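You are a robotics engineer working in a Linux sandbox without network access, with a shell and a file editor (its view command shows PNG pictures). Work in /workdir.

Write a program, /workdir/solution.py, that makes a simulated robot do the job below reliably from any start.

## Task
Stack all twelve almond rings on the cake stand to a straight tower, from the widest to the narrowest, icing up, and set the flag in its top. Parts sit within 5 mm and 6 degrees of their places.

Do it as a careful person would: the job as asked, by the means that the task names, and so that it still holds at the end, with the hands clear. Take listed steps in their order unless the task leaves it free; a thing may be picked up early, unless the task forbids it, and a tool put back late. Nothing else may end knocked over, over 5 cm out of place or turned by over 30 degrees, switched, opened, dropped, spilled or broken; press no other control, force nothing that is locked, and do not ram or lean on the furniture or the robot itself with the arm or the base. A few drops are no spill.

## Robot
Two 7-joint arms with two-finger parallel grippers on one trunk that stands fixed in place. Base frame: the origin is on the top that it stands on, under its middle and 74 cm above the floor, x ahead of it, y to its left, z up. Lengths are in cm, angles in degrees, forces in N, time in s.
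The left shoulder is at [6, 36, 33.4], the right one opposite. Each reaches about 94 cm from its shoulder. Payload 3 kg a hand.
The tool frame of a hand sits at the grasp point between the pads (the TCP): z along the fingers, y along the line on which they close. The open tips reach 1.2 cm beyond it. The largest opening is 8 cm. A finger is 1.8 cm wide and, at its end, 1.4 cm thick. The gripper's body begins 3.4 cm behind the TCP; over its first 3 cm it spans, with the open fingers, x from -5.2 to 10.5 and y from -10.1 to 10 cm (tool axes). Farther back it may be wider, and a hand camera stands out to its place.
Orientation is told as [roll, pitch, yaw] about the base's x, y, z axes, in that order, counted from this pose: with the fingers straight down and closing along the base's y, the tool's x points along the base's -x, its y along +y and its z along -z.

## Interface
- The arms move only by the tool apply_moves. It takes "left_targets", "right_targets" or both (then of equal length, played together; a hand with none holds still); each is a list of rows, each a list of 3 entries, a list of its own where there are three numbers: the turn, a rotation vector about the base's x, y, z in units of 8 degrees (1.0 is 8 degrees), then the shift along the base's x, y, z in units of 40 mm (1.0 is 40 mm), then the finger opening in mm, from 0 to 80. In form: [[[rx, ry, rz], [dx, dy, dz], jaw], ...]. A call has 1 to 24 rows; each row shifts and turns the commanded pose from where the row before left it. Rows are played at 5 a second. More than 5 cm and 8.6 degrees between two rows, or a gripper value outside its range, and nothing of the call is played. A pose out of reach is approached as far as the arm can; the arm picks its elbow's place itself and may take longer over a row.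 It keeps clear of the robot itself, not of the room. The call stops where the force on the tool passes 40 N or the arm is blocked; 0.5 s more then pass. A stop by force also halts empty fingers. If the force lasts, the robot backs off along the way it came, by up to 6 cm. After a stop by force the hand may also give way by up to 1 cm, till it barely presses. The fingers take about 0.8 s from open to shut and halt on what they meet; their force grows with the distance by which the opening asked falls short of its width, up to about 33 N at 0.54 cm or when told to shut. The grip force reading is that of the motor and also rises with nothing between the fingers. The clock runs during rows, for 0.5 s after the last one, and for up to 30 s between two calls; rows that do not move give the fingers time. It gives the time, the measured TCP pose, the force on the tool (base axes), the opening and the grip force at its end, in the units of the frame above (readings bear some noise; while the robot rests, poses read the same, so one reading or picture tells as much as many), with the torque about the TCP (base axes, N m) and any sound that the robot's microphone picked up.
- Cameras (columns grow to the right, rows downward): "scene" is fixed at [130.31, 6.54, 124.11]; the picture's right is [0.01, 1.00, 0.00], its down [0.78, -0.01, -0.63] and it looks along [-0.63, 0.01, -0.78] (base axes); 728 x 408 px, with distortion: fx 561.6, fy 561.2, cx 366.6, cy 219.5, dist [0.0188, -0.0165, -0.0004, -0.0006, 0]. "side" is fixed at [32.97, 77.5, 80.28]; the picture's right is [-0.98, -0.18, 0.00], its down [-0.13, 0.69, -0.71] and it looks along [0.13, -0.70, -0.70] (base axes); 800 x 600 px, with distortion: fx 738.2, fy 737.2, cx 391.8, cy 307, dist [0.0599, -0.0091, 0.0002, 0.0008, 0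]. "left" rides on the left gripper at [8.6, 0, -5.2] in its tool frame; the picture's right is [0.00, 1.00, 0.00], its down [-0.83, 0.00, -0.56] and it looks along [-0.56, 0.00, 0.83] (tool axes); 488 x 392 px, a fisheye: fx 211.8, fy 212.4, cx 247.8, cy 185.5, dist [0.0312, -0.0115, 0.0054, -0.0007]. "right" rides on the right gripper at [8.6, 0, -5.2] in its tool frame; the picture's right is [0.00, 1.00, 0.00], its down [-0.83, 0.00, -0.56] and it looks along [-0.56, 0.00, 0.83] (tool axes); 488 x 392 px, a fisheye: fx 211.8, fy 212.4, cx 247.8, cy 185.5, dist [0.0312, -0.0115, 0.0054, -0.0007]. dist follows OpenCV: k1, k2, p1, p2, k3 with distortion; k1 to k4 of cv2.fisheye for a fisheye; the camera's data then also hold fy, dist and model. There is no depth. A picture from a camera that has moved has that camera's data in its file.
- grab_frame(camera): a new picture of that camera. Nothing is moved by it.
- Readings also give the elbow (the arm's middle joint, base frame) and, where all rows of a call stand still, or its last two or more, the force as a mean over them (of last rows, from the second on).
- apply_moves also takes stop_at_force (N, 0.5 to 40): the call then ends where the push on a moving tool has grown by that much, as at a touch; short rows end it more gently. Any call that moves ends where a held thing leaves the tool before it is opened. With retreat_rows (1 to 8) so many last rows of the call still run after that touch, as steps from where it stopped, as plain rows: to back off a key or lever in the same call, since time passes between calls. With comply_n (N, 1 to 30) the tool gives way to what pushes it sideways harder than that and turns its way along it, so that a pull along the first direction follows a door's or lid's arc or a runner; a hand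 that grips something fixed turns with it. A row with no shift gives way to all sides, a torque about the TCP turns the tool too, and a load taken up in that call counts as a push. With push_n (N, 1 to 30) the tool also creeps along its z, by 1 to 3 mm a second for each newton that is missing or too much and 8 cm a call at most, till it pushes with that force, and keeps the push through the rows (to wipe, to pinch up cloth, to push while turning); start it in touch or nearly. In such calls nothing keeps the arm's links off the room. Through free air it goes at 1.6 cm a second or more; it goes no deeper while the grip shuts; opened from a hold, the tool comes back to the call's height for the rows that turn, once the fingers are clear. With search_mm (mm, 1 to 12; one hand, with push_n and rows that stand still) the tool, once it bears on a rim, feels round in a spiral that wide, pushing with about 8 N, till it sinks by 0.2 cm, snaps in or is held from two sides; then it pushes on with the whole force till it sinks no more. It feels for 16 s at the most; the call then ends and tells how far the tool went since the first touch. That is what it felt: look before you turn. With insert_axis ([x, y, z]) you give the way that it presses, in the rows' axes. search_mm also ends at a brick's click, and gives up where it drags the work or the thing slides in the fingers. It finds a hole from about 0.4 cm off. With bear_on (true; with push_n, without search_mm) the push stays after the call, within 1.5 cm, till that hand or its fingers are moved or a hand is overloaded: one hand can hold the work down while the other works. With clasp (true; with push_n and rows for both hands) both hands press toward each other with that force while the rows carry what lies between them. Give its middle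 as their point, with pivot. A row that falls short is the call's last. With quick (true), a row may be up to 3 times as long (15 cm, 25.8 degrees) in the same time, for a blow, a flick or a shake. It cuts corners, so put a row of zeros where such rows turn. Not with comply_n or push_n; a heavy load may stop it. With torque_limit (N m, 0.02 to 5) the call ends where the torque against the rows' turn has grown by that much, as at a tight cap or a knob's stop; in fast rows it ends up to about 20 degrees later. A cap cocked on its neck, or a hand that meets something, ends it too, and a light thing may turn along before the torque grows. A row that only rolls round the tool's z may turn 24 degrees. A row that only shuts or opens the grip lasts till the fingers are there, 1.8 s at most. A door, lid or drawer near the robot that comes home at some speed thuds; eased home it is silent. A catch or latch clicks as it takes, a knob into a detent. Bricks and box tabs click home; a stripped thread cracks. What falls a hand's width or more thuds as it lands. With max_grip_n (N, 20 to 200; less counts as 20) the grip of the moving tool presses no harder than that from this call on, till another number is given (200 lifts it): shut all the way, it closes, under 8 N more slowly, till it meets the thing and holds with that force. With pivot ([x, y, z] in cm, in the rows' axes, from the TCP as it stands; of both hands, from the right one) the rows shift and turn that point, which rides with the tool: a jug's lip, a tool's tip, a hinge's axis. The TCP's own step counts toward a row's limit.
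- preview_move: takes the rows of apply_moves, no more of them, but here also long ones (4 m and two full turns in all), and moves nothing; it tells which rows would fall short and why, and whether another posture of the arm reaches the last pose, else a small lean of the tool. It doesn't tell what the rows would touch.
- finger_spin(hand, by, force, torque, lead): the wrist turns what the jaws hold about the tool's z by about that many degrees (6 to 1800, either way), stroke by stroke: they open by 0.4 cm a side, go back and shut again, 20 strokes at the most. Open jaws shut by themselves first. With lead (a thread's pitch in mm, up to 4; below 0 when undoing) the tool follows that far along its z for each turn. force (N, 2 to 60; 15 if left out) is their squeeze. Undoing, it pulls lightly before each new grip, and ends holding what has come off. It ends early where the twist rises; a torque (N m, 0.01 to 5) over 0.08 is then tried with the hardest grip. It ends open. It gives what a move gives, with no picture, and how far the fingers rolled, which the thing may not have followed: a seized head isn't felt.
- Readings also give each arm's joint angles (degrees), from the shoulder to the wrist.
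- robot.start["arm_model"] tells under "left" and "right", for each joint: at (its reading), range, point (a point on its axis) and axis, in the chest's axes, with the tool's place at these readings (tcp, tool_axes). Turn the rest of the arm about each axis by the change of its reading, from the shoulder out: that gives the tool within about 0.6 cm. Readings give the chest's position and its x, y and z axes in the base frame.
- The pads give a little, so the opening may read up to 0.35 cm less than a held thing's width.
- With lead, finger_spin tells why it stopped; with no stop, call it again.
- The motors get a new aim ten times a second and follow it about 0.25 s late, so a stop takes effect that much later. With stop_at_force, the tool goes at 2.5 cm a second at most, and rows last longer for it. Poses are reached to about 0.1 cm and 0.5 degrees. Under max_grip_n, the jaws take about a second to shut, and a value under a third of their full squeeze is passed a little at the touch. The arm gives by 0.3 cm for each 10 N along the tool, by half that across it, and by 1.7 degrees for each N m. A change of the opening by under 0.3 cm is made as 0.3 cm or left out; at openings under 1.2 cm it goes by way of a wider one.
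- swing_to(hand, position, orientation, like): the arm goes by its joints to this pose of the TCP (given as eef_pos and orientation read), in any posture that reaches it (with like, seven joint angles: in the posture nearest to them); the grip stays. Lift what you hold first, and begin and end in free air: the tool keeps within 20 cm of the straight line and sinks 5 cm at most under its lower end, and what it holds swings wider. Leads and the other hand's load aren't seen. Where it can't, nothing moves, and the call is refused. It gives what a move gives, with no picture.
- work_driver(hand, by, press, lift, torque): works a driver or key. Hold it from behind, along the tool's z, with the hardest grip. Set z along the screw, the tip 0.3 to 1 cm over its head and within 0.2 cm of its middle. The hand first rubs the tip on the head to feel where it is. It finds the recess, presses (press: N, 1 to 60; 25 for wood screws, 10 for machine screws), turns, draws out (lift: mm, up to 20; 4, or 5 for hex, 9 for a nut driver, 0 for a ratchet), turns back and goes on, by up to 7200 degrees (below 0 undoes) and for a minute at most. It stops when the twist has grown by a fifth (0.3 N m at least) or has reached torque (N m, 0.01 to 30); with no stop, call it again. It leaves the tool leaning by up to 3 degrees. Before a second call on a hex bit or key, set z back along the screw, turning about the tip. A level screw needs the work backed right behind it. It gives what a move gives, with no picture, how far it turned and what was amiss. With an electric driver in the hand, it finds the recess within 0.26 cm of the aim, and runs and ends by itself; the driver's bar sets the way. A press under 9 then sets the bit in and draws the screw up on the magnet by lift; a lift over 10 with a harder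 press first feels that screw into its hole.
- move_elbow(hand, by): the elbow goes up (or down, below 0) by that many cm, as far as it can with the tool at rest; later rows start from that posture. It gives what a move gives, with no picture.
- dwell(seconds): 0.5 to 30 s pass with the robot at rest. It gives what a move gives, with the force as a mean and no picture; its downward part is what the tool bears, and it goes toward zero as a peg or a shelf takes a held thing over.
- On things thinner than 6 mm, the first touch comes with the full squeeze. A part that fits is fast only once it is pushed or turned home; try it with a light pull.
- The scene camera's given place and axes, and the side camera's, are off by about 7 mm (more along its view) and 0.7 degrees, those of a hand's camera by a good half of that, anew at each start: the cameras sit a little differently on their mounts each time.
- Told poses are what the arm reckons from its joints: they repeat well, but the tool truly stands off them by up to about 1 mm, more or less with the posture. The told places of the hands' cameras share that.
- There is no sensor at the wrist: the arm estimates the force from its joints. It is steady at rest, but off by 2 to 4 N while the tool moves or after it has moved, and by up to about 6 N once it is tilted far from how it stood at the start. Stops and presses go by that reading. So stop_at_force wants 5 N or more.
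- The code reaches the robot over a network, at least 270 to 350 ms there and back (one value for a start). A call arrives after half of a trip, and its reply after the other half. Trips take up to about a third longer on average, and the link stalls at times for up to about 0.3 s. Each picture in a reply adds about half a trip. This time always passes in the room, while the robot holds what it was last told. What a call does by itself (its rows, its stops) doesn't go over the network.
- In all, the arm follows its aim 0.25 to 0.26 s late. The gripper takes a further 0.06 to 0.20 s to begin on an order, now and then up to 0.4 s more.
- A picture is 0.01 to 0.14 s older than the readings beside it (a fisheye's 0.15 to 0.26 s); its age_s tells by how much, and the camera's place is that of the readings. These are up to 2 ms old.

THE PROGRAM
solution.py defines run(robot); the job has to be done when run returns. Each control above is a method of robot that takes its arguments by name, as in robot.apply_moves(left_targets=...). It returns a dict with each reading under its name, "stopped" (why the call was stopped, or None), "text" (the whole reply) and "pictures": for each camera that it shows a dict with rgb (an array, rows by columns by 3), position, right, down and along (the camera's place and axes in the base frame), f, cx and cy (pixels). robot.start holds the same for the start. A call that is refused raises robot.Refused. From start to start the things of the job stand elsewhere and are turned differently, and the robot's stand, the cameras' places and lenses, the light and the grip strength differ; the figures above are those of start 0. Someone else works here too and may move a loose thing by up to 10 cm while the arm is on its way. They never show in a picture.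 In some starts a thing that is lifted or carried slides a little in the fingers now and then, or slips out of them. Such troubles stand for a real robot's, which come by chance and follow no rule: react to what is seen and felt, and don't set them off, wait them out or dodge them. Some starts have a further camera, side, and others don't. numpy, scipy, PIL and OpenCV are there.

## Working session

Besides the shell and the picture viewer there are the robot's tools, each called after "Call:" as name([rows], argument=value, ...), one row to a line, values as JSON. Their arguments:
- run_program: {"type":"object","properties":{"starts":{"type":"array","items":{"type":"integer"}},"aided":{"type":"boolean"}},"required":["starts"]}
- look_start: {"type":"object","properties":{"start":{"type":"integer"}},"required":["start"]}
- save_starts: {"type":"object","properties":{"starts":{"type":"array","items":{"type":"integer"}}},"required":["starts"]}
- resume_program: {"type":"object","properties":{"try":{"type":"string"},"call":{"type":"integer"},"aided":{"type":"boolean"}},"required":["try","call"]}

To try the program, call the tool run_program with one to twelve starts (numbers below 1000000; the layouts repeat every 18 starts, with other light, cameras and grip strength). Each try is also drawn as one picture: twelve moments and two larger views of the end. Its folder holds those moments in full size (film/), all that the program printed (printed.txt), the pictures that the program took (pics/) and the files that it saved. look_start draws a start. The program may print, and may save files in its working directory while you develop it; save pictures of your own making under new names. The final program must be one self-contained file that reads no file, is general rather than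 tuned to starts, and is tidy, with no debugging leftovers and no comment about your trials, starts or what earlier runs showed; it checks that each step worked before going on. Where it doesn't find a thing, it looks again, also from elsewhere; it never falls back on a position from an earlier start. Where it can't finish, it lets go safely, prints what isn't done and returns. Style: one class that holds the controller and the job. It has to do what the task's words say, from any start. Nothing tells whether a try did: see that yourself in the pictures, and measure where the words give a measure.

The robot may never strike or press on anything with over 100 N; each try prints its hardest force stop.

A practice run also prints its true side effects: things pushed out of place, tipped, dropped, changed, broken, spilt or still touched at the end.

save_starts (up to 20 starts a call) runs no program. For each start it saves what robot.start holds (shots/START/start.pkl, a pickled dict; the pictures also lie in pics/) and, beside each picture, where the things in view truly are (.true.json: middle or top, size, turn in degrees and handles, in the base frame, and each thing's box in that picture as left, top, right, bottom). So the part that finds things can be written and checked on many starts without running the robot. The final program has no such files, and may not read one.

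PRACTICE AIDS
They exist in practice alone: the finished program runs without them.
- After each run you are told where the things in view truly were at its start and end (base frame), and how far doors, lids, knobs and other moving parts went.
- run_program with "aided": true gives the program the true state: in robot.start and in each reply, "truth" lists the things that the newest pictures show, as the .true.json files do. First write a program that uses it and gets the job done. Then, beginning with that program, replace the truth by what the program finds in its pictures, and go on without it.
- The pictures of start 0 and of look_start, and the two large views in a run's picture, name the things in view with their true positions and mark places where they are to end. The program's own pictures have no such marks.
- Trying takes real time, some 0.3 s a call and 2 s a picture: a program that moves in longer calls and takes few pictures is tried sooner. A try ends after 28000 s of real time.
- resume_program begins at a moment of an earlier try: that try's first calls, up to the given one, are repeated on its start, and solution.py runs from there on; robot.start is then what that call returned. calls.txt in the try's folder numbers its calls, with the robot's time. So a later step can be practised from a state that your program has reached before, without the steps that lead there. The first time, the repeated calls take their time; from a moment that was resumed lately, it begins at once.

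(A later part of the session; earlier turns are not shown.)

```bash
        looked = False
        for _ in range(8):
            if diameter not in self.loose:
                self.search(lambda: diameter in self.loose, self.last_seen.get(diameter, self.stand[:3, 3]))
                looked = False
            ring = self.loose[diameter][1]
            grip, self.opening = self.plan_grip(diameter, ring)
            if not looked or level_distance(grip, self.tool()) > 12:
                self.travel(backed(grip, OVERLOOK))
                self.note_all(self.look(), 22)
                looked = True
                continue
            self.travel(shifted(grip, UP * HOVER))
            score, seen = fit_ring(self.look(), diameter, ring)
            if score > RING_SURE and np.linalg.norm(seen[:3, 3] - ring[:3, 3]) < 0.6:
                return seen, shifted(grip, seen[:3, 3] - ring[:3, 3])
            print("   not where it was", round(score, 2), (seen[:3, 3] - ring[:3, 3]).round(2))
            looked = False
        raise Setback(f"the {diameter} cm ring couldn't be made out")

    def grip_ring(self, diameter):
        """Shuts the fingers on a ring with a light force, and checks that it is between them."""
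        opening = held_width(diameter) - GRIP_FORCE / PAD_STIFFNESS
        for _ in range(4):
            width, force = self.set_fingers(opening, 4)
            print("   grip", round(opening, 2), width, force)
            if width < held_width(diameter) - 0.45:
                break
            if 0.65 * GRIP_FORCE < force < 1.8 * GRIP_FORCE:
                return
            self.set_fingers(opening + 0.35, 2)
            opening += (force - GRIP_FORCE) / PAD_STIFFNESS * 0.7
        raise Setback(f"the fingers didn't get a light hold of the {diameter} cm ring")

    def see_held_ring(self):
        """Measures how the ring lies in the fingers."""
        view, diameter = self.look(), self.load.name
        expected = view.tool @ self.load.pose
        score, pose = fit_ring(view, diameter, expected)
        if score < RING_SURE:
            score, pose = find_ring(view, diameter, tipped(expected, (0, 10, 20, 30)), 2.5)
        if score < RING_SEEN or self.reading[f"{self.side}_finger_force"] < 2:
            raise Setback(f"the {diameter} cm ring isn't in the fingers")
        print("   held", round(score, 2), (pose[:3, 3] - expected[:3, 3]).round(2), round(tilt_of(pose), 1))
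        self.load.pose = np.linalg.inv(view.tool) @ pose

    def pick_ring(self, diameter):
        ring, grip = self.approach_ring(diameter)
        self.move(shifted(grip, UP * (HOVER - 0.2)), pace=0.5)
        try:
            self.move(grip, pace=0.4, stop_at_force=8)
        except Setback:
            self.snags += [(x, y, 0, 0.1, z + 0.3) for x, y, z in placed(self.tool(), finger_points(self.opening)[:12])]
            raise
        self.grip_ring(diameter)
        del self.loose[diameter]
        self.load = SimpleNamespace(name=diameter, points=ring_points(diameter), pose=np.linalg.inv(self.tool()) @ ring)
        self.rise(3.0, pace=1.5)
        self.see_held_ring()

    def tool_for(self, place, yaw):
        """The tool pose near this yaw at which the load stands upright at a position."""
        upright = levelled(frame(rotation=hand_rotation(yaw, *hand_angles(self.tool()[:3, :3])[1:]) @ self.load.pose[:3, :3]))
        return shifted(upright, place) @ np.linalg.inv(self.load.pose)

    def carry_to(self, place, height, see_load):
        """Carries the load to a height above the position that place() gives, and lines it up by sight."""
        yaws = np.arange(0.0, 360, 15)
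        poses = np.array([self.tool_for(place(), yaw) for yaw in yaws])
        turning = np.array([abs(self.twist(pose) - self.twist(self.tool())) for pose in poses]) / 90
        costs = self.strain(poses) + turning + 8 * tightness(clearance(poses, body_points(), self.obstacles()), 0.5, 3)
        yaw = yaws[self.first_in_reach(costs, lambda index: [shifted(poses[index], UP * height), poses[index]])]
        self.travel(self.tool_for(place() + UP * height, yaw))
        for _ in range(5):
            see_load()
            self.follow_stand(self.view)
            goal, tool = self.tool_for(place() + UP * height, yaw), self.tool()
            if np.linalg.norm(goal[:3, 3] - tool[:3, 3]) < 0.4 and np.linalg.norm(turn_between(tool[:3, :3], goal[:3, :3])) < 3:
                return shifted(goal, -UP * height)
            self.travel(goal)
        raise Setback("the load doesn't line up with its place")

    def tower_top(self):
        return self.stand[:3, 3] + UP * RING_HEIGHT * len(self.tower)

    def place_ring(self):
        diameter = self.load.name
        goal = self.carry_to(lambda: self.tower_top() + UP * RING_HEIGHT / 2, HEAD_ROOM + 0.2, self.see_held_ring)
        self.move(shifted(goal, UP * 0.6), pace=0.6)
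        with suppress(Setback):
            self.move(shifted(goal, UP * 0.04), pace=0.3, stop_at_force=8)
        ring = self.tool() @ self.load.pose
        self.set_fingers(held_width(diameter) + 0.8)
        self.load = None
        self.rise(4.0, pace=2)
        score, ring = fit_ring(self.look(), diameter, ring)
        self.follow_stand(self.view)
        error = ring[:3, 3] - self.tower_top() - UP * RING_HEIGHT / 2
        print(f"ring {diameter}: {np.linalg.norm(error):.2f} cm and {tilt_of(ring):.1f} degrees off", round(score, 2), error.round(2))
        if score < RING_SEEN or np.linalg.norm(error) > PLACE_TOLERANCE or tilt_of(ring) > 3.5:
            self.loose[diameter] = score, ring
            raise Setback(f"the {diameter} cm ring doesn't sit right")
        self.tower.append((diameter, ring))

    # ------------------------------------------------------------ flag

    def measure_flag(self, near):
        """The flag's pose from looks out of two directions."""
        views, outlines = [], []
        for twists in ((40, 70, 10), (-50, -80, -20)):
            view = self.look_down_at(near, near[2] + 22, twists)
            blobs = [blob for blob in pink_blobs(view) if np.linalg.norm(blob[0] - near) < 13]
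            if not blobs:
                raise Setback("the flag isn't to be seen")
            views.append(view)
            outlines.append((view, blobs[0][1]))
        pose, error = fit_marzipan(outlines, frame(blobs[0][0]), (9, 9, 9))
        rotation, score = fit_cloth(views, pose[:3, 3], upright=True)
        print("   flag", pose[:3, 3].round(2), round(error, 2), round(bearing(rotation[:, 0])), round(score, 2))
        if error > 2 or score < CLOTH_SEEN:
            raise Setback("the flag couldn't be made out")
        self.flag = SimpleNamespace(pose=frame(pose[:3, 3], rotation), cloth_score=score)
        self.last_seen[FLAG] = pose[:3, 3]
        return self.flag.pose

    def see_marzipan(self, expected, spread):
        """The flag's pose near an expected one, from a new picture; None where it isn't there."""
        for middle, outline in pink_blobs(self.look()):
            if np.linalg.norm(middle - expected[:3, 3]) < 3:
                pose, error = fit_marzipan([(self.view, outline)], expected, spread)
                print("   marzipan", (pose[:3, 3] - expected[:3, 3]).round(2), round(error, 2))
                return pose
        return None

    def see_held_flag(self):
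        pose = self.see_marzipan(self.tool() @ self.load.pose, (1, 1, 0.05))
        if pose is None:
            raise Setback("the flag isn't in the fingers")
        self.load.pose = np.linalg.inv(self.tool()) @ pose

    def pick_flag(self):
        if self.flag is None:
            self.search(lambda: self.flag, self.last_seen.get(FLAG, self.stand[:3, 3]))
        flag = self.measure_flag(self.flag.pose[:3, 3])
        poses = flag @ flag_grips()
        costs = self.strain(poses) + 8 * tightness(clearance(poses, body_points(), self.obstacles(FLAG)), 0.5, 3)
        grip = poses[self.first_in_reach(costs, lambda index: [backed(poses[index], 5), poses[index]])]
        self.opening = 2.6
        self.travel(backed(grip, 5))
        seen = self.see_marzipan(flag, (1, 1, 0.01))
        if seen is None or level_distance(seen, flag) > 0.6:
            raise Setback("the flag isn't where it was")
        grip = shifted(grip, seen[:3, 3] - flag[:3, 3])
        self.move(backed(grip, 4), grip, pace=0.5, stop_at_force=8)
        width, force = self.set_fingers(0, 8)
        print("   grip", width, force)
        self.flag = None
        self.load = SimpleNamespace(name=FLAG, points=flag_points(), pose=np.linalg.inv(self.tool()) @ seen)
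        self.rise(3.0, pace=1.0)
        self.see_held_flag()

    def place_flag(self):
        def seat():
            return self.tower_top() + UP * (PEG_TIP - PEG_SINKS)

        goal = self.carry_to(seat, PEG_SINKS + HEAD_ROOM + 0.2, self.see_held_flag)
        self.move(shifted(goal, UP * (PEG_SINKS + 0.4)), pace=0.6)
        with suppress(Setback):
            self.move(shifted(goal, UP * 0.04), pace=0.3, stop_at_force=6)
        self.set_fingers(2.6, 5)
        self.flag = SimpleNamespace(pose=self.tool() @ self.load.pose, cloth_score=1.0)
        self.load = None
        self.move(backed(self.tool(), 5), pace=1.5)
        flag = self.measure_flag(seat())
        error = flag[:3, 3] - seat()
        print(f"flag: {np.linalg.norm(error):.2f} cm off", error.round(2))
        if np.linalg.norm(error) > 0.45:
            raise Setback("the flag doesn't sit right")
        self.flag_is_set = True

    # ------------------------------------------------------------ the whole job

    def let_go(self):
        """Sets down whatever the fingers may hold, and lifts the hand clear."""
        with suppress(Setback):
            if self.load and self.reading[f"{self.side}_finger_force"] > 2:
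                points = np.vstack([placed(self.load.pose, self.load.points), finger_points(self.opening)])
                beside, above = gaps(self.tool()[None], points, self.obstacles())
                self.move(shifted(self.tool(), -UP * above[beside < 0].min()), pace=0.5, stop_at_force=6)
        if self.load:
            self.last_seen[self.load.name] = (self.tool() @ self.load.pose)[:3, 3]
            self.set_fingers(self.reading[f"{self.side}_width"] + 0.8)
            self.load = None
        with suppress(Setback):
            self.rise(6.0)

    def next_step(self):
        if self.stand is None:
            self.survey()
            self.calibrate()
        elif len(self.tower) < len(DIAMETERS):
            self.pick_ring(DIAMETERS[len(self.tower)])
            self.place_ring()
        else:
            self.pick_flag()
            self.place_flag()

    def build(self):
        setbacks = 0
        while not self.flag_is_set and setbacks < MOST_SETBACKS:
            try:
                self.next_step()
            except Setback as setback:
                print(f"Setback: {setback}.")
                setbacks += 1
                self.let_go()
        if self.flag_is_set:
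            print("The tower stands and the flag is set.")
        else:
            print(f"Not done: {len(DIAMETERS) - len(self.tower)} rings aren't stacked and the flag isn't set.")


def run(robot):
    CakeBuilder(robot).build()
E
python3 - <<'E'
s=open('/workdir/dev/p1_vision.py').read()
s=s.replace("from functools import","from contextlib import suppress\nfrom functools import")
s=s.replace("from scipy.spatial","from scipy.ndimage import maximum_filter1d\nfrom scipy.spatial")
s=s.replace("CAMERA_X = 8.6\n","""CAMERA = np.array([8.6, 0.0, -5.2])
CAMERA_AXIS = np.array([-0.56, 0.0, 0.83])
SIDES = ("left", "right")

# Handling.
WIDEST_HELD_OUTSIDE = 6.8
GRIP_FORCE = 8.0
PAD_STIFFNESS = 60.0
TIP_ROOM = 0.2
HOVER = 1.5
OVERLOOK = 9.0
SIDE_ROOM = 2.5
HEAD_ROOM = 1.3
PLACE_TOLERANCE = 0.33
MOST_SETBACKS = 12

# Scores from which a thing counts as seen.
RING_SEEN = 0.8
RING_SURE = 0.88
STAND_SEEN = 0.8
CLOTH_SEEN = 0.12
""")
s=s.replace("CLOTH_Z = (2.8, 5.75)\n","CLOTH_Z = (2.8, 5.75)\nFLAG_HEIGHT = TRAY_FLOOR + PEG_TIP\nFLAG = \"flag\"\n")
s=s.replace("def placed(",'''def backed(pose, distance):
    """A tool pose drawn back along its fingers."""
    return pose @ frame(-UP * distance)


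def tipped(pose, angles):
    """The pose tipped by each of these angles, toward all sides."""
    return [pose @ frame(rotation=turn(heading(direction) * angle))
            for angle in angles for direction in np.arange(0, 360, 600 / max(angle, 1))]


def placed(''')
open('/workdir/dev/p1_vision.py','w').write(s)
E
cat > p3_dev.py <<'E'


# ---- development harness
import pickle, time, traceback
class Spy:
    def __init__(s, robot):
        s.r = robot; s.start = robot.start; s.Refused = robot.Refused; s.n = 0; s.last = robot.start; s.truth = {}; s.previews = 0; s.calls = 0
    def note(s, o):
        for t in o.get('truth', []) or []: s.truth[round(t['size'][0], 1)] = t
    def apply_moves(s, **k):
        o = s.r.apply_moves(**k); s.last = o; s.note(o); s.calls += 1
        h = 'left' if 'left_targets' in k else 'right'
        if o['stopped'] or o.get('heard') or 'short' in o['text']: print('   !!', o['clock'], o['text'].replace('\n', ' | ')[:900])
        print('      mv t%.0f' % o['clock'], len(k[h + '_targets']), o[h + '_eef_pos'], o[h + '_orientation'], 'w', o[h + '_width'], o[h + '_finger_force'], 'F', o[h + '_force'], 'q', np.round(o[h + '_joint angles']).astype(int).tolist(), 'pv', s.previews)
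        s.previews = 0
        return o
    def preview_move(s, **k):
        s.previews += 1; o = s.r.preview_move(**k)
        if 'every row is in reach' not in o['text'] and s.previews < 4: print('      pv', o['text'][:260].replace('\n', ' '))
        return o
    def grab_frame(s, camera):
        o = s.r.grab_frame(camera=camera); s.note(o)
        d = dict(pic=o['pictures'][camera], cam=camera, mount=s.job.mounts.get(camera), read={k: v for k, v in s.last.items() if k not in ('pictures', 'text', 'truth')}, truth=o.get('truth'),
                 tower=s.job.tower, stand=s.job.stand, load=s.job.load and dict(vars(s.job.load)), tag=[f.name for f in traceback.extract_stack()[-5:-2]])
        pickle.dump(d, open('snap%03d.pkl' % s.n, 'wb')); print('      snap', s.n, d['tag'][-2:]); s.n += 1
        return o
    def __getattr__(s, n): return getattr(s.r, n)
class DevBuilder(CakeBuilder):
    def note_all(self, *a, **k):
        super().note_all(*a, **k)
        print('      seen', ' '.join('%s:%.2f(%.1f,%.1f,%.1f)' % (D, r, *p[:3, 3]) for D, (r, p) in sorted(self.loose.items(), reverse=True)), '| stand', self.stand is not None and self.stand[:2, 3].round(1), '| flag', self.flag and (self.flag.pose[:3, 3].round(1), round(bearing(self.flag.pose[:3, 0])), round(self.flag.cloth_score, 2)))
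    def pick_ring(self, D):
        print('== ring', D); super().pick_ring(D)
def run(robot):
    spy = Spy(robot); spy.job = DevBuilder(spy); t = time.process_time()
    spy.job.build(); print('cpu', time.process_time() - t)
E
cat > mk.sh <<'E'
#!/bin/bash
cd /workdir/dev
if [ "$1" = final ]; then cat p1_vision.py p2_job.py > ../solution.py; else cat p1_vision.py p2_job.py p3_dev.py $1 > ../solution.py; fi
python3 -c "import ast;ast.parse(open('/workdir/solution.py').read())" && wc -l ../solution.py
E
chmod +x mk.sh; ./mk.sh; grep -n "every row" -r /workdir/runs/00[234]*/printed.txt | head -3; head -c 600 /workdir/runs/002_start0/printed.txt
```

```text
1186 ../solution.py
/workdir/runs/002_start0/printed.txt:29:left [12.3, -18, 2] -90 every row is in reach
/workdir/runs/002_start0/printed.txt:40:left [22.6, -29.6, 2] -135 every row is in reach
dict_keys(['stopped', 'text', 'clock', 'left_eef_pos', 'left_orientation', 'left_force', 'left_ft_torque', 'left_width', 'left_finger_force', 'left_joint angles', 'left_elbow', 'right_eef_pos', 'right_orientation', 'right_force', 'right_ft_torque', 'right_width', 'right_finger_force', 'right_joint angles', 'right_elbow', 'chest position', 'chest axes', 'truth', 'pictures', 'arm_model'])
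[{'name': 'china cake stand', 'centre': [38.6, 6.0, 1.7], 'size': [19.0, 19.0, 3.4], 'yaw': 133.0, 'tilt': 0, 'foot_top_z': [0.0, 3.4]}, {'name': 'almond ring', 'centre': [12.3, -18.0, 1.1], 'size': [14.0, 14.0
```

Call:
run_program(starts=[0], aided=true)

```text
start 0: the program ran to its end; ended at 671 s after 424 calls; force stops 0; side effects: none; picture: runs/006_start0/film.png
truly, at the start (base frame, cm): china cake stand middle [38.6, 6.0, 1.7], turned 133.0 degrees; almond ring middle [12.3, -18.0, 1.1], turned 49.0 degrees; almond ring middle [58.7, 38.1, 1.1], turned 86.0 degrees; almond ring middle [32.2, -16.2, 1.1], turned 123.0 degrees; almond ring middle [60.7, 18.5, 1.1], turned 160.0 degrees; almond ring middle [70.9, 29.3, 1.1], turned -163.0 degrees; almond ring middle [21.4, -5.2, 1.1], turned -126.0 degrees; almond ring middle [47.8, 28.7, 1.1], turned -89.0 degrees; almond ring middle [22.6, -29.6, 1.1], turned -52.0 degrees; almond ring middle [12.3, -18.0, 1.1], turned -15.0 degrees; almond ring middle [58.7, 38.1, 1.1], turned 22.0 degrees; almond ring middle [32.2, -16.2, 1.1], turned 59.0 degrees; almond ring middle [60.7, 18.5, 1.1], turned 96.0 degrees; marzipan top with flag middle [51.7, 20.2, 4.2], turned 59.0 degrees; almond ring tray middle [59.1, 28.2, 0.7], turned 49.0 degrees
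truly, at the end (base frame, cm): china cake stand middle [38.6, 6.0, 1.7], turned 133.0 degrees; almond ring middle [38.6, 5.9, 4.1], turned 90.0 degrees; almond ring middle [38.6, 6.0, 5.4], turned 46.0 degrees; almond ring middle [38.6, 5.9, 6.7], turned 140.0 degrees; almond ring middle [38.6, 5.9, 8.0], turned 142.0 degrees; almond ring middle [38.6, 6.0, 9.3], turned 156.0 degrees; almond ring middle [38.7, 5.9, 10.5], turned -108.0 degrees; almond ring middle [38.6, 5.9, 11.8], turned -117.0 degrees; almond ring middle [38.6, 6.0, 13.1], turned -26.0 degrees; almond ring middle [38.6, 5.8, 14.4], turned 30.0 degrees; almond ring middle [38.5, 5.9, 15.7], turned -25.0 degrees; almond ring middle [38.6, 5.9, 17.0], turned 82.0 degrees; almond ring middle [38.4, 5.7, 18.3], turned 128.0 degrees; marzipan top with flag middle [39.7, 6.8, 21.8], turned 45.0 degrees
 5.66 20.24] 0.24 44 0.06
Setback: the flag couldn't be made out.
      mv t622 3 [33.75, 1.8, 41.03] [0.1, 20.2, -137.7] w 2.62 0.0 F [1.7, 1.4, -0.6] q [-78, 25, 144, 127, -33, 83, -62] pv 0
      mv t627 17 [42.82, 1.4, 35.05] [-0.1, 19.8, -47.7] w 2.62 0.1 F [0.7, 0.7, -0.3] q [-88, -6, 130, 108, 3, 88, -7] pv 1
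      snap 103 ['measure_flag', 'look_down_at']
      mv t632 17 [33.75, 1.77, 35.06] [0.3, 20.1, -137.5] w 2.62 0.1 F [1.6, 1.4, -1.7] q [-79, 22, 142, 134, -34, 74, -59] pv 1
      snap 104 ['measure_flag', 'look_down_at']
   flag [38.35  5.66 20.11] 0.18 44 0.08
Setback: the flag couldn't be made out.
      mv t634 3 [33.85, 1.8, 41.14] [0.1, 20.1, -137.6] w 2.62 0.0 F [1.4, 1.6, -1.4] q [-76, 25, 142, 127, -34, 84, -61] pv 0
      mv t639 17 [42.66, 1.36, 35.06] [0.1, 20.2, -47.6] w 2.62 0.0 F [0.3, -0.2, -0.6] q [-87, -7, 129, 108, 3, 88, -7] pv 1
      snap 105 ['measure_flag', 'look_down_at']
      mv t644 17 [33.8, 1.79, 35.0] [0.0, 20.0, -138.0] w 2.62 0.0 F [2.0, 2.1, -1.1] q [-76, 23, 139, 134, -35, 75, -59] pv 1
      snap 106 ['measure_flag', 'look_down_at']
   flag [38.36  5.66 20.21] 0.2 44 0.07
Setback: the flag couldn't be made out.
      mv t646 3 [33.8, 1.79, 41.05] [0.0, 20.0, -138.0] w 2.62 0.1 F [1.1, 1.9, -0.7] q [-76, 25, 142, 127, -34, 83, -61] pv 0
      mv t651 17 [42.8, 1.32, 34.99] [-0.3, 19.8, -47.8] w 2.62 0.0 F [0.8, 0.5, -1.1] q [-88, -7, 130, 108, 3, 88, -8] pv 1
      snap 107 ['measure_flag', 'look_down_at']
      mv t656 17 [33.74, 1.76, 35.12] [0.1, 20.1, -137.5] w 2.62 0.0 F [1.4, 1.2, -0.9] q [-77, 23, 140, 133, -35, 75, -59] pv 1
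      snap 108 ['measure_flag', 'look_down_at']
   flag [38.35  5.65 20.11] 0.15 45 0.09
Setback: the flag couldn't be made out.
      mv t659 3 [33.78, 1.8, 41.19] [0.1, 20.1, -137.5] w 2.62 0.0 F [2.3, 1.7, -1.9] q [-77, 25, 143, 127, -34, 83, -61] pv 0
      mv t663 17 [42.78, 1.37, 34.94] [-0.1, 20.0, -47.8] w 2.62 0.0 F [0.5, -0.9, -0.2] q [-88, -7, 130, 108, 3, 88, -7] pv 1
      snap 109 ['measure_flag', 'look_down_at']
      mv t669 17 [33.81, 1.78, 35.12] [0.3, 20.0, -137.7] w 2.62 0.0 F [1.7, 2.0, -0.9] q [-78, 23, 140, 134, -35, 74, -59] pv 1
      snap 110 ['measure_flag', 'look_down_at']
   flag [38.35  5.64 20.09] 0.24 44 0.05
Setback: the flag couldn't be made out.
      mv t671 3 [33.82, 1.71, 41.13] [0.3, 19.9, -137.6] w 2.62 0.0 F [0.7, 1.5, -0.1] q [-78, 25, 144, 127, -33, 83, -62] pv 0
Not done: 0 rings aren't stacked and the flag isn't set.
cpu 28.647414633
```

```bash
cd /workdir; head -150 runs/006_start0/printed.txt | cut -c1-330
```

```text
      snap 0 ['next_step', 'survey']
      seen 13.2:0.81(58.6,38.3,1.3) 11.6:0.88(60.8,19.0,1.3) 10.8:0.82(70.6,29.5,1.6) 6.8:0.80(58.7,38.2,1.3) 5.2:0.87(60.8,19.0,1.3) | stand False | flag (array([51.1, 19.2,  2. ]), -137, 0.04)
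      snap 1 ['next_step', 'survey']
      seen 13.2:0.81(58.6,38.3,1.3) 11.6:0.88(60.8,19.0,1.3) 10.8:0.82(70.6,29.5,1.6) 6.8:0.80(58.7,38.2,1.3) 5.2:0.87(60.8,19.0,1.3) | stand False | flag (array([51.1, 19.2,  2. ]), -137, 0.04)
      mv t7 13 [68.78, -52.83, 35.02] [0.0, -0.1, -15.0] w 8.0 0.3 F [-1.3, 0.2, -1.3] q [-9, 17, -7, 93, 2, 70, -1] pv 0
      mv t12 16 [39.83, -6.35, 22.19] [0.1, 20.1, -91.4] w 2.35 0.1 F [0.8, 0.9, -0.7] q [31, 17, 26, 113, -20, 70, -25] pv 1
      snap 2 ['search', 'look_down_at']
      seen 14.0:0.82(13.1,-17.8,1.1) 13.2:0.81(58.6,38.3,1.3) 12.4:0.84(32.6,-16.1,1.0) 11.6:0.88(60.8,19.0,1.3) 10.8:0.82(70.6,29.5,1.6) 10.0:0.87(22.2,-5.2,1.4) 7.6:0.80(13.7,-17.5,1.7) 6.8:0.80(58.7,38.2,1.3) 5.2:0.87(60.8,19.0,1.3) | stand [38.9  5.9] | flag (array([51.1, 19.2,  2. ]), -137, 0.04)
      mv t16 6 [39.22, -0.41, 22.15] [0.1, 20.1, -87.9] w 2.35 0.0 F [0.2, -0.4, -0.6] q [28, 8, 25, 124, -17, 66, -26] pv 1
      snap 3 ['search', 'look_down_at']
      seen 14.0:0.82(13.1,-17.8,1.1) 13.2:0.81(58.6,38.3,1.3) 12.4:0.84(32.6,-16.1,1.0) 11.6:0.88(60.8,19.0,1.3) 10.8:0.82(70.6,29.5,1.6) 10.0:0.87(22.2,-5.2,1.4) 7.6:0.80(13.7,-17.5,1.7) 6.8:0.80(58.7,38.2,1.3) 5.2:0.87(60.4,18.2,1.6) | stand [38.9  5.9] | flag (array([51. , 18.6,  2. ]), 59, 0.22)
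      mv t22 12 [57.39, 15.88, 22.16] [-0.3, 19.9, -61.6] w 2.35 0.0 F [0.6, -0.8, -0.6] q [14, 17, 12, 111, -16, 70, -28] pv 1
      snap 4 ['search', 'look_down_at']
      seen 14.0:0.82(13.1,-17.8,1.1) 13.2:0.86(58.9,38.1,1.0) 12.4:0.84(32.6,-16.1,1.0) 11.6:0.91(60.9,18.7,1.0) 10.8:0.89(70.9,29.3,1.3) 10.0:0.87(22.2,-5.2,1.4) 9.2:0.85(48.2,28.7,1.1) 7.6:0.80(13.7,-17.5,1.7) 6.8:0.86(58.8,37.7,1.6) 5.2:0.91(60.9,18.8,1.2) | stand [38.9  5.9] | flag (array([51. , 18.6,  2. ]), 59, 0.22)
      mv t28 15 [23.89, 15.17, 22.14] [0.1, 19.8, -85.2] w 2.35 0.1 F [1.6, -0.6, -1.7] q [34, -32, 23, 164, 1, 63, -34] pv 1
      snap 5 ['search', 'look_down_at']
      seen 14.0:0.82(13.1,-17.8,1.1) 13.2:0.86(58.9,38.1,1.0) 12.4:0.84(32.6,-16.1,1.0) 11.6:0.91(60.9,18.7,1.0) 10.8:0.89(70.9,29.3,1.3) 10.0:0.87(22.2,-5.2,1.4) 9.2:0.85(48.2,28.7,1.1) 7.6:0.80(13.7,-17.5,1.7) 6.8:0.86(58.8,37.7,1.6) 5.2:0.91(60.9,18.8,1.2) | stand [38.9  5.9] | flag (array([51. , 18.8,  2. ]), 60, 0.9)
      mv t34 14 [20.71, -15.41, 22.12] [-0.1, 20.1, -114.1] w 2.35 0.0 F [0.6, 1.2, -1.6] q [43, 18, 37, 114, -23, 70, -22] pv 1
      snap 6 ['search', 'look_down_at']
      seen 14.0:0.87(12.7,-18.1,1.0) 13.2:0.86(58.9,38.1,1.0) 12.4:0.89(32.4,-16.4,1.0) 11.6:0.91(60.9,18.7,1.0) 10.8:0.89(70.9,29.3,1.3) 10.0:0.91(21.6,-5.5,1.1) 9.2:0.85(48.2,28.7,1.1) 7.6:0.90(12.9,-18.0,1.4) 6.8:0.86(58.8,37.7,1.6) 6.0:0.91(32.3,-16.3,1.3) 5.2:0.91(60.9,18.8,1.2) | stand [38.9  5.9] | flag (array([51. , 18.8
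      mv t40 16 [54.56, -15.95, 22.15] [0.0, 20.0, -88.3] w 2.35 0.0 F [0.7, 1.3, -0.9] q [39, 50, 20, 59, -26, 90, -30] pv 1
      snap 7 ['search', 'look_down_at']
      seen 14.0:0.87(12.7,-18.1,1.0) 13.2:0.86(58.9,38.1,1.0) 12.4:0.89(32.4,-16.4,1.0) 11.6:0.91(60.9,18.7,1.0) 10.8:0.89(70.9,29.3,1.3) 10.0:0.91(21.6,-5.5,1.1) 9.2:0.85(48.2,28.7,1.1) 7.6:0.90(12.9,-18.0,1.4) 6.8:0.86(58.8,37.7,1.6) 6.0:0.91(32.3,-16.3,1.3) 5.2:0.91(60.9,18.8,1.2) | stand [38.9  5.9] | flag (array([51. , 18.8
      mv t45 11 [66.86, -0.15, 22.17] [0.0, 20.0, -72.3] w 2.35 0.2 F [-0.8, -0.3, -1.2] q [25, 48, 15, 61, -22, 89, -31] pv 1
      snap 8 ['search', 'look_down_at']
      seen 14.0:0.87(12.7,-18.1,1.0) 13.2:0.86(58.9,38.1,1.0) 12.4:0.89(32.4,-16.4,1.0) 11.6:0.87(61.0,18.5,0.9) 10.8:0.89(70.9,29.3,1.3) 10.0:0.91(21.6,-5.5,1.1) 9.2:0.85(48.2,28.7,1.1) 7.6:0.90(12.9,-18.0,1.4) 6.8:0.86(58.8,37.7,1.6) 6.0:0.91(32.3,-16.3,1.3) 5.2:0.87(61.0,18.5,0.8) | stand [38.9  5.9] | flag (array([51.3, 18.6
      mv t51 16 [42.81, 26.91, 22.12] [0.2, 19.9, -52.1] w 2.35 0.0 F [1.3, -0.3, -0.5] q [8, -10, 11, 146, -11, 61, -28] pv 1
      snap 9 ['search', 'look_down_at']
      seen 14.0:0.87(12.7,-18.1,1.0) 13.2:0.87(58.7,38.3,1.2) 12.4:0.89(32.4,-16.4,1.0) 11.6:0.87(61.0,18.5,0.9) 10.8:0.89(70.9,29.3,1.3) 10.0:0.91(21.6,-5.5,1.1) 9.2:0.90(48.0,29.0,1.1) 7.6:0.90(12.9,-18.0,1.4) 6.8:0.88(58.3,38.2,1.6) 6.0:0.91(32.3,-16.3,1.3) 5.2:0.87(61.0,18.5,0.8) | stand [38.9  5.9] | flag (array([51. , 19.2
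      mv t59 19 [9.56, 0.46, 22.15] [0.1, 20.3, -121.7] w 2.35 0.1 F [0.9, 1.6, -0.9] q [92, -14, -3, 149, -13, 62, -25] pv 1
      snap 10 ['search', 'look_down_at']
      seen 14.0:0.87(12.7,-18.1,1.0) 13.2:0.87(58.7,38.3,1.2) 12.4:0.89(32.4,-16.4,1.0) 11.6:0.87(61.0,18.5,0.9) 10.8:0.89(70.9,29.3,1.3) 10.0:0.91(21.6,-5.5,1.1) 9.2:0.90(48.0,29.0,1.1) 8.4:0.77(22.4,-28.2,2.1) 7.6:0.90(12.9,-18.0,1.4) 6.8:0.88(58.3,38.2,1.6) 6.0:0.91(32.3,-16.3,1.3) 5.2:0.87(61.0,18.5,0.8) | stand [38.9  5.9] 
      mv t67 24 [33.67, 5.59, 15.65] [0.1, 2.3, -20.0] w 2.35 0.0 F [-0.7, -0.8, -1.2] q [66, -4, -19, 153, 0, 33, 28] pv 1
      mv t68 5 [36.89, 6.25, 14.12] [-0.1, 0.0, -7.6] w 2.35 0.1 F [-0.4, 0.5, 0.7] q [64, 1, -20, 151, 1, 28, 36] pv 0
      snap 11 ['next_step', 'calibrate']
      mv t73 13 [45.31, 6.62, 13.29] [-0.1, 33.7, -42.5] w 2.35 0.1 F [-0.5, -0.9, -1.5] q [57, 28, -21, 112, 6, 76, -10] pv 1
      snap 12 ['next_step', 'calibrate']
      mv t77 9 [31.35, 2.23, 11.81] [20.6, 15.1, -64.8] w 2.35 0.0 F [1.8, 1.1, -1.9] q [76, 9, -17, 143, -28, 45, 15] pv 1
      snap 13 ['next_step', 'calibrate']
      mv t82 15 [46.71, 2.79, 11.77] [-20.5, 14.5, -110.1] w 2.35 0.1 F [0.7, -0.5, -1.6] q [53, 28, -13, 112, 0, 65, -67] pv 1
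      snap 14 ['next_step', 'calibrate']
      mv t86 11 [32.6, 7.85, 13.3] [0.1, 33.8, -147.7] w 2.35 0.1 F [1.7, 3.4, -1.7] q [68, 0, -13, 155, -59, 41, -42] pv 1
      snap 15 ['next_step', 'calibrate']
      mv t90 12 [40.02, 5.73, 14.09] [-0.2, 5.2, 172.8] w 2.35 0.0 F [-0.5, 2.0, -0.6] q [58, 4, -16, 149, -5, 23, -140] pv 1
      snap 16 ['next_step', 'calibrate']
camera mount [-0.1  -0.26  0.24 -0.33 -0.07 -0.35], residual 0.16 px
== ring 14.0
      pv left hand would fall short: row 8, 9, 10 (row 8: the arm would meet the other arm; short by 2.7 cm and 1.0 degrees; no clear posture reaches the last pose from here)
      pv left hand would fall short: row 8, 9, 10 (row 8: the arm would meet the other arm; short by 1.9 cm and 1.0 degrees; no clear posture reaches the last pose from here; it does with the tool turned by [-26.0, 16.0, 0.0] degrees about the base axes)
      pv left hand would fall short: row 8, 9, 10 (row 8: the arm would meet the other arm; short by 3.5 cm and 4.0 degrees; no clear posture reaches the last pose from here; it does with the tool turned by [-14.0, -6.0, 0.0] degrees about the base axes)
      mv t103 21 [7.78, -14.37, 10.72] [0.1, -0.2, -126.6] w 1.75 0.0 F [0.1, 0.4, -0.2] q [74, 16, 13, 137, -7, 28, -33] pv 15
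      snap 17 ['pick_ring', 'approach_ring']
      seen 14.0:0.93(12.2,-18.0,1.0) 13.2:0.87(58.7,38.3,1.2) 12.4:0.89(32.4,-16.4,1.0) 11.6:0.87(61.0,18.5,0.9) 10.8:0.89(70.9,29.3,1.3) 10.0:0.91(21.6,-5.5,1.1) 9.2:0.90(48.0,29.0,1.1) 8.4:0.90(22.3,-29.3,1.3) 7.6:0.94(12.2,-18.0,1.1) 6.8:0.88(58.3,38.2,1.6) 6.0:0.91(32.3,-16.3,1.3) 5.2:0.87(61.0,18.5,0.8) | stand [38.5  6. ] 
      mv t108 8 [17.78, -20.79, 3.22] [0.0, 0.3, -116.0] w 1.75 0.2 F [-0.1, -1.1, 0.2] q [71, 35, 7, 119, -9, 27, -31] pv 1
      snap 18 ['pick_ring', 'approach_ring']
      mv t110 2 [17.78, -20.66, 3.14] [0.2, -0.2, -116.5] w 1.75 0.1 F [0.8, -0.8, -0.1] q [71, 35, 7, 119, -9, 26, -32] pv 0
      mv t112 5 [17.79, -20.7, 1.8] [0.0, 0.2, -116.1] w 1.75 0.1 F [0.2, 0.2, 0.5] q [71, 37, 7, 118, -10, 25, -31] pv 0
      mv t113 4 [17.78, -20.71, 1.81] [0.0, 0.1, -116.2] w 1.6 4.9 F [0.0, 0.2, 0.8] q [71, 37, 7, 118, -10, 25, -31] pv 0
   grip 1.47 1.6 4.9
      mv t114 2 [17.78, -20.71, 1.8] [0.0, 0.1, -116.2] w 1.9 0.0 F [0.2, 0.1, 0.6] q [71, 37, 7, 118, -10, 25, -31] pv 0
      mv t116 4 [17.78, -20.7, 1.8] [0.0, 0.1, -116.2] w 1.58 9.6 F [0.3, 0.0, 0.6] q [71, 37, 7, 118, -10, 25, -31] pv 0
   grip 1.43 1.58 9.6
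      mv t118 4 [17.78, -20.67, 4.78] [0.1, 0.2, -116.2] w 1.58 10.0 F [1.4, 1.5, -0.8] q [70, 33, 8, 120, -9, 28, -32] pv 0
      snap 19 ['pick_ring', 'see_held_ring']
   held 0.85 [-0.11 -0.03  0.  ] 0.1
      mv t124 17 [44.49, 7.52, 6.33] [0.0, 0.0, -75.0] w 1.58 9.3 F [1.1, 0.9, -1.8] q [38, 20, -2, 141, 2, 20, -40] pv 1
      snap 20 ['carry_to', 'see_held_ring']
   held 0.9 [-0.04  0.07 -0.06] 0.3
   stand 0.84 [ 0.01  0.   -0.  ]
      mv t126 3 [44.5, 7.68, 5.4] [-0.4, 0.1, -75.0] w 1.58 9.8 F [0.5, 0.1, -0.1] q [40, 21, -3, 140, 4, 19, -42] pv 0
      mv t128 3 [44.58, 7.53, 4.88] [-0.4, 0.1, -75.0] w 1.58 9.6 F [0.2, 0.5, -0.1] q [40, 22, -3, 140, 4, 18, -42] pv 0
      mv t130 3 [44.58, 7.53, 4.88] [-0.4, 0.1, -75.0] w 2.38 0.2 F [0.2, 0.4, 0.5] q [40, 22, -3, 140, 4, 18, -42] pv 0
      mv t131 3 [44.62, 7.54, 8.88] [-0.4, 0.1, -75.0] w 2.38 0.0 F [0.3, 0.3, -0.6] q [40, 16, -3, 141, 3, 24, -41] pv 0
      snap 21 ['next_step', 'place_ring']
   stand 0.81 [ 0.02 -0.   -0.  ]
ring 14.0: 0.09 cm and 0.3 degrees off 0.94 [ 0.05 -0.06 -0.04]
== ring 13.2
      mv t137 17 [63.91, 40.71, 10.92] [0.1, 0.1, -65.6] w 2.38 0.2 F [0.5, 0.5, -0.5] q [9, 26, -14, 121, 10, 35, -77] pv 1
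      snap 22 ['pick_ring', 'approach_ring']
      seen 13.2:0.93(58.6,38.1,1.0) 12.4:0.89(32.4,-16.4,1.0) 11.6:0.87(61.0,18.5,0.9) 10.8:0.89(70.9,29.3,1.3) 10.0:0.91(21.6,-5.5,1.1) 9.2:0.85(47.9,29.0,1.2) 8.4:0.90(22.3,-29.3,1.3) 7.6:0.94(12.2,-18.0,1.1) 6.8:0.93(58.6,38.1,1.1) 6.0:0.91(32.3,-16.3,1.3) 5.2:0.87(61.0,18.5,0.8) | stand [38.5  6. ] | flag (array([50.6, 18.7,
      mv t141 8 [53.32, 35.75, 3.19] [-0.1, -0.2, -66.0] w 1.78 0.2 F [0.9, 1.0, 0.3] q [10, 25, -8, 140, 13, 16, -76] pv 1
      snap 23 ['pick_ring', 'approach_ring']
      mv t143 2 [53.34, 35.75, 3.15] [0.0, 0.1, -66.4] w 1.78 0.0 F [0.8, -0.2, -0.4] q [11, 25, -8, 140, 13, 16, -75] pv 0
      mv t145 5 [53.34, 35.77, 1.74] [0.0, 0.1, -65.9] w 1.78 0.1 F [-0.3, 0.4, 0.7] q [10, 27, -7, 140, 14, 14, -76] pv 0
      mv t147 4 [53.33, 35.78, 1.75] [0.0, 0.1, -65.9] w 1.64 9.5 F [-0.3, 0.2, 0.7] q [10, 27, -7, 140, 14, 14, -76] pv 0
   grip 1.48 1.64 9.5
      mv t148 4 [53.37, 35.73, 4.79] [0.0, 0.1, -65.9] w 1.64 9.8 F [0.5, -0.4, -1.4] q [14, 22, -11, 141, 13, 18, -75] pv 0
      snap 24 ['pick_ring', 'see_held_ring']
   held 0.96 [-0.1   0.   -0.01] 0.2
      mv t154 18 [32.97, 7.37, 7.61] [-0.1, -0.2, -105.3] w 1.64 9.8 F [-0.1, 0.8, -1.2] q [40, 9, 6, 157, -2, 15, -57] pv 1
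      snap 25 ['carry_to', 'see_held_ring']
   held 0.96 [-0.04 -0.07  0.  ] 0.3
   stand 0.99 [-0.01 -0.   -0.  ]
      mv t156 3 [33.04, 7.52, 6.66] [0.2, 0.0, -104.8] w 1.64 9.7 F [0.0, 0.4, -1.3] q [41, 11, 5, 157, -4, 13, -55] pv 0
      mv t158 3 [33.03, 7.56, 6.1] [0.2, 0.0, -104.8] w 1.64 9.9 F [0.3, -0.9, -1.3] q [41, 12, 4, 156, -5, 12, -55] pv 0
      mv t159 3 [33.03, 7.56, 6.1] [0.2, 0.0, -105.3] w 2.44 0.0 F [0.2, -0.4, -0.4] q [41, 12, 4, 156, -5, 12, -55] pv 0
      mv t161 4 [33.01, 7.53, 10.03] [0.1, 0.0, -105.3] w 2.44 0.1 F [0.2, 0.7, -1.7] q [40, 4, 7, 158, -2, 19, -58] pv 0
      snap 26 ['next_step', 'place_ring']
   stand 0.83 [ 0.   -0.02 -0.  ]
ring 13.2: 0.01 cm and 0.2 degrees off 0.96 [-0.01  0.    0.  ]
== ring 12.4
      mv t166 13 [37.1, -18.78, 10.72] [0.3, 0.2, -116.8] w 1.84 0.1 F [1.5, 0.9, -1.6] q [52, 32, 8, 109, -8, 39, -51] pv 1
      snap 27 ['pick_ring', 'approach_ring']
      seen 12.4:0.92(32.1,-16.2,1.0) 11.6:0.87(61.0,18.5,0.9) 10.8:0.89(70.9,29.3,1.3) 10.0:0.91(21.6,-5.5,1.1) 9.2:0.85(47.9,29.0,1.2) 8.4:0.90(22.3,-29.3,1.3) 7.6:0.94(12.2,-18.0,1.1) 6.8:0.93(58.6,38.1,1.1) 6.0:0.93(32.2,-16.2,1.1) 5.2:0.87(61.0,18.5,0.8) | stand [38.5  6. ] | flag (array([50.6, 18.7,  2. ]), 58, 0.64)
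      mv t170 7 [27.03, -14.61, 3.29] [-0.2, -0.3, -107.4] w 1.84 0.0 F [0.3, 1.5, -0.6] q [60, 32, 6, 126, -7, 23, -35] pv 1
      snap 28 ['pick_ring', 'approach_ring']
      mv t172 2 [26.9, -14.62, 3.05] [0.3, -0.1, -107.5] w 1.84 0.1 F [0.8, 1.7, -0.3] q [61, 32, 6, 126, -8, 22, -34] pv 0
      mv t174 5 [26.96, -14.64, 1.83] [-0.1, 0.1, -107.1] w 1.84 0.0 F [0.2, 0.4, -0.1] q [61, 34, 6, 125, -8, 22, -34] pv 0
      mv t176 4 [26.97, -14.63, 1.84] [-0.1, 0.1, -107.1] w 1.66 9.8 F [0.1, 0.3, 0.0] q [61, 34, 6, 125, -8, 22, -34] pv 0
   grip 1.48 1.66 9.8
      mv t177 4 [26.97, -14.65, 4.78] [-0.2, 0.1, -107.1] w 1.66 10.3 F [0.8, 0.2, -1.5] q [60, 29, 6, 126, -8, 25, -34] pv 0
      snap 29 ['pick_ring', 'see_held_ring']
   held 0.92 [-0.1   0.   -0.01] 0.3
      mv t182 12 [33.25, 6.1, 8.95] [-0.1, -0.4, -89.9] w 1.66 10.1 F [0.6, -1.9, -0.9] q [44, 7, 3, 155, 0, 17, -42] pv 1
      snap 30 ['carry_to', 'see_held_ring']
   held 0.96 [-0.02  0.09  0.02] 0.2
   stand 0.99 [ 0.01  0.01 -0.  ]
      mv t184 3 [33.24, 5.96, 7.99] [0.3, 0.1, -90.0] w 1.66 10.2 F [1.4, 0.5, -1.1] q [45, 9, 3, 155, -3, 16, -40] pv 0
      mv t185 3 [33.2, 5.89, 7.57] [-0.2, -0.4, -90.0] w 1.66 10.3 F [0.4, -0.1, -0.5] q [44, 10, 4, 155, -1, 15, -42] pv 0
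      mv t187 3 [33.2, 5.89, 7.56] [-0.2, -0.4, -90.0] w 2.46 0.1 F [0.5, 0.0, 0.1] q [44, 10, 4, 155, -1, 15, -42] pv 0
      mv t189 3 [33.21, 5.91, 11.52] [-0.2, -0.4, -89.9] w 2.46 0.0 F [0.5, 0.5, -1.1] q [43, 2, 5, 155, 1, 22, -43] pv 0
      snap 31 ['next_step', 'place_ring']
   stand 0.94 [ 0.02 -0.   -0.  ]
ring 12.4: 0.10 cm and 0.4 degrees off 0.98 [-0.02 -0.09 -0.01]
== ring 11.6
      mv t194 16 [65.46, 20.7, 10.63] [0.1, 0.1, -62.2] w 1.86 0.0 F [0.7, -0.8, -0.5] q [25, 30, -11, 113, 9, 38, -54] pv 1
      snap 32 ['pick_ring', 'approach_ring']
      seen 11.6:0.93(60.6,18.5,1.0) 10.8:0.94(70.8,29.3,1.0) 10.0:0.91(21.6,-5.5,1.1) 9.2:0.85(47.9,29.0,1.2) 8.4:0.90(22.3,-29.3,1.3) 7.6:0.94(12.2,-18.0,1.1) 6.8:0.93(58.6,38.1,1.1) 6.0:0.93(32.2,-16.2,1.1) 5.2:0.95(60.6,18.6,1.1) | stand [38.5  6. ] | flag (array([50.8, 18.8,  2. ]), 59, 0.74)
      mv t199 7 [65.26, 20.01, 3.24] [0.0, 0.2, -72.5] w 1.86 0.1 F [-0.3, 1.3, -0.6] q [22, 39, -7, 111, 8, 31, -63] pv 1
      snap 33 ['pick_ring', 'approach_ring']
      mv t200 2 [65.36, 20.12, 3.09] [-0.2, -0.3, -72.5] w 1.86 0.1 F [0.7, -0.4, -0.2] q [22, 39, -6, 111, 9, 30, -63] pv 0
   !! 202.2 clock: 202.2 | left_eef_pos: [65.38, 20.04, 2.48] | left_orientation: [-0.1, 0.0, -72.5] | left_force: [1.0, 0.0, 0.3] | left_ft_torque: [0.16, 0.23, -0.14] | left_width: 1.86 | left_finger_force: 0.0 | left_joint angles: [21.7, 39.9, -6.4, 110.5, 8.3, 30.1, -62.9] | left_elbow: [31.0, 27.0, 52.4] | right_eef_pos: [6
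      mv t202 5 [65.38, 20.04, 2.48] [-0.1, 0.0, -72.5] w 1.86 0.0 F [1.0, 0.0, 0.3] q [22, 40, -6, 110, 8, 30, -63] pv 0
Setback: the move was cut short (stopped in row 4 (left hand): the force on the tool changed by as much as was asked; the commanded pose now lies on the row's line, as far along as the tool got).
      mv t204 3 [65.33, 20.08, 8.53] [-0.1, 0.0, -72.5] w 1.86 0.1 F [1.2, 0.4, 0.5] q [22, 32, -7, 113, 7, 36, -62] pv 0
== ring 11.6
      mv t206 5 [65.0, 20.78, 10.69] [0.1, -0.2, -62.3] w 1.86 0.0 F [1.5, -0.4, -0.3] q [24, 29, -9, 114, 8, 37, -53] pv 1
      snap 34 ['pick_ring', 'approach_ring']
      seen 11.6:0.93(60.5,18.5,0.9) 10.8:0.94(70.8,29.3,1.0) 10.0:0.91(21.6,-5.5,1.1) 9.2:0.85(47.9,29.0,1.2) 8.4:0.90(22.3,-29.3,1.3) 7.6:0.94(12.2,-18.0,1.1) 6.8:0.93(58.6,38.1,1.1) 6.0:0.93(32.2,-16.2,1.1) 5.2:0.95(60.4,18.5,1.1) | stand [38.5  6. ] | flag (array([50.8, 18.8,  2. ]), 59, 0.67)
      mv t210 7 [63.85, 22.11, 3.2] [0.1, 0.4, -42.2] w 1.86 0.0 F [0.5, 0.3, -0.4] q [25, 37, -11, 115, 13, 29, -37] pv 1
      snap 35 ['pick_ring', 'approach_ring']
      mv t212 2 [63.88, 22.22, 3.1] [0.1, -0.1, -42.7] w 1.86 0.0 F [-0.3, 1.3, -0.4] q [24, 37, -10, 115, 13, 28, -38] pv 0
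      mv t214 5 [63.92, 22.14, 1.71] [0.1, -0.1, -42.6] w 1.86 0.1 F [0.5, 0.1, -0.9] q [25, 39, -11, 115, 15, 27, -39] pv 0
      mv t216 4 [63.92, 22.14, 1.73] [0.0, -0.1, -42.1] w 1.66 9.9 F [0.3, -0.1, -0.6] q [25, 39, -11, 115, 15, 27, -39] pv 0
   grip 1.49 1.66 9.9
      mv t218 4 [63.95, 22.15, 4.74] [0.1, -0.1, -42.1] w 1.64 9.9 F [-0.1, 0.5, -2.3] q [26, 35, -12, 116, 14, 30, -38] pv 0
      snap 36 ['pick_ring', 'see_held_ring']
   held 0.95 [-0.06 -0.04  0.05] 0.4
      mv t222 13 [42.87, 8.37, 10.1] [-0.5, -0.2, -60.2] w 1.64 10.0 F [0.6, 0.5, -1.0] q [42, 12, -5, 145, 4, 24, -26] pv 1
      snap 37 ['carry_to', 'see_held_ring']
```

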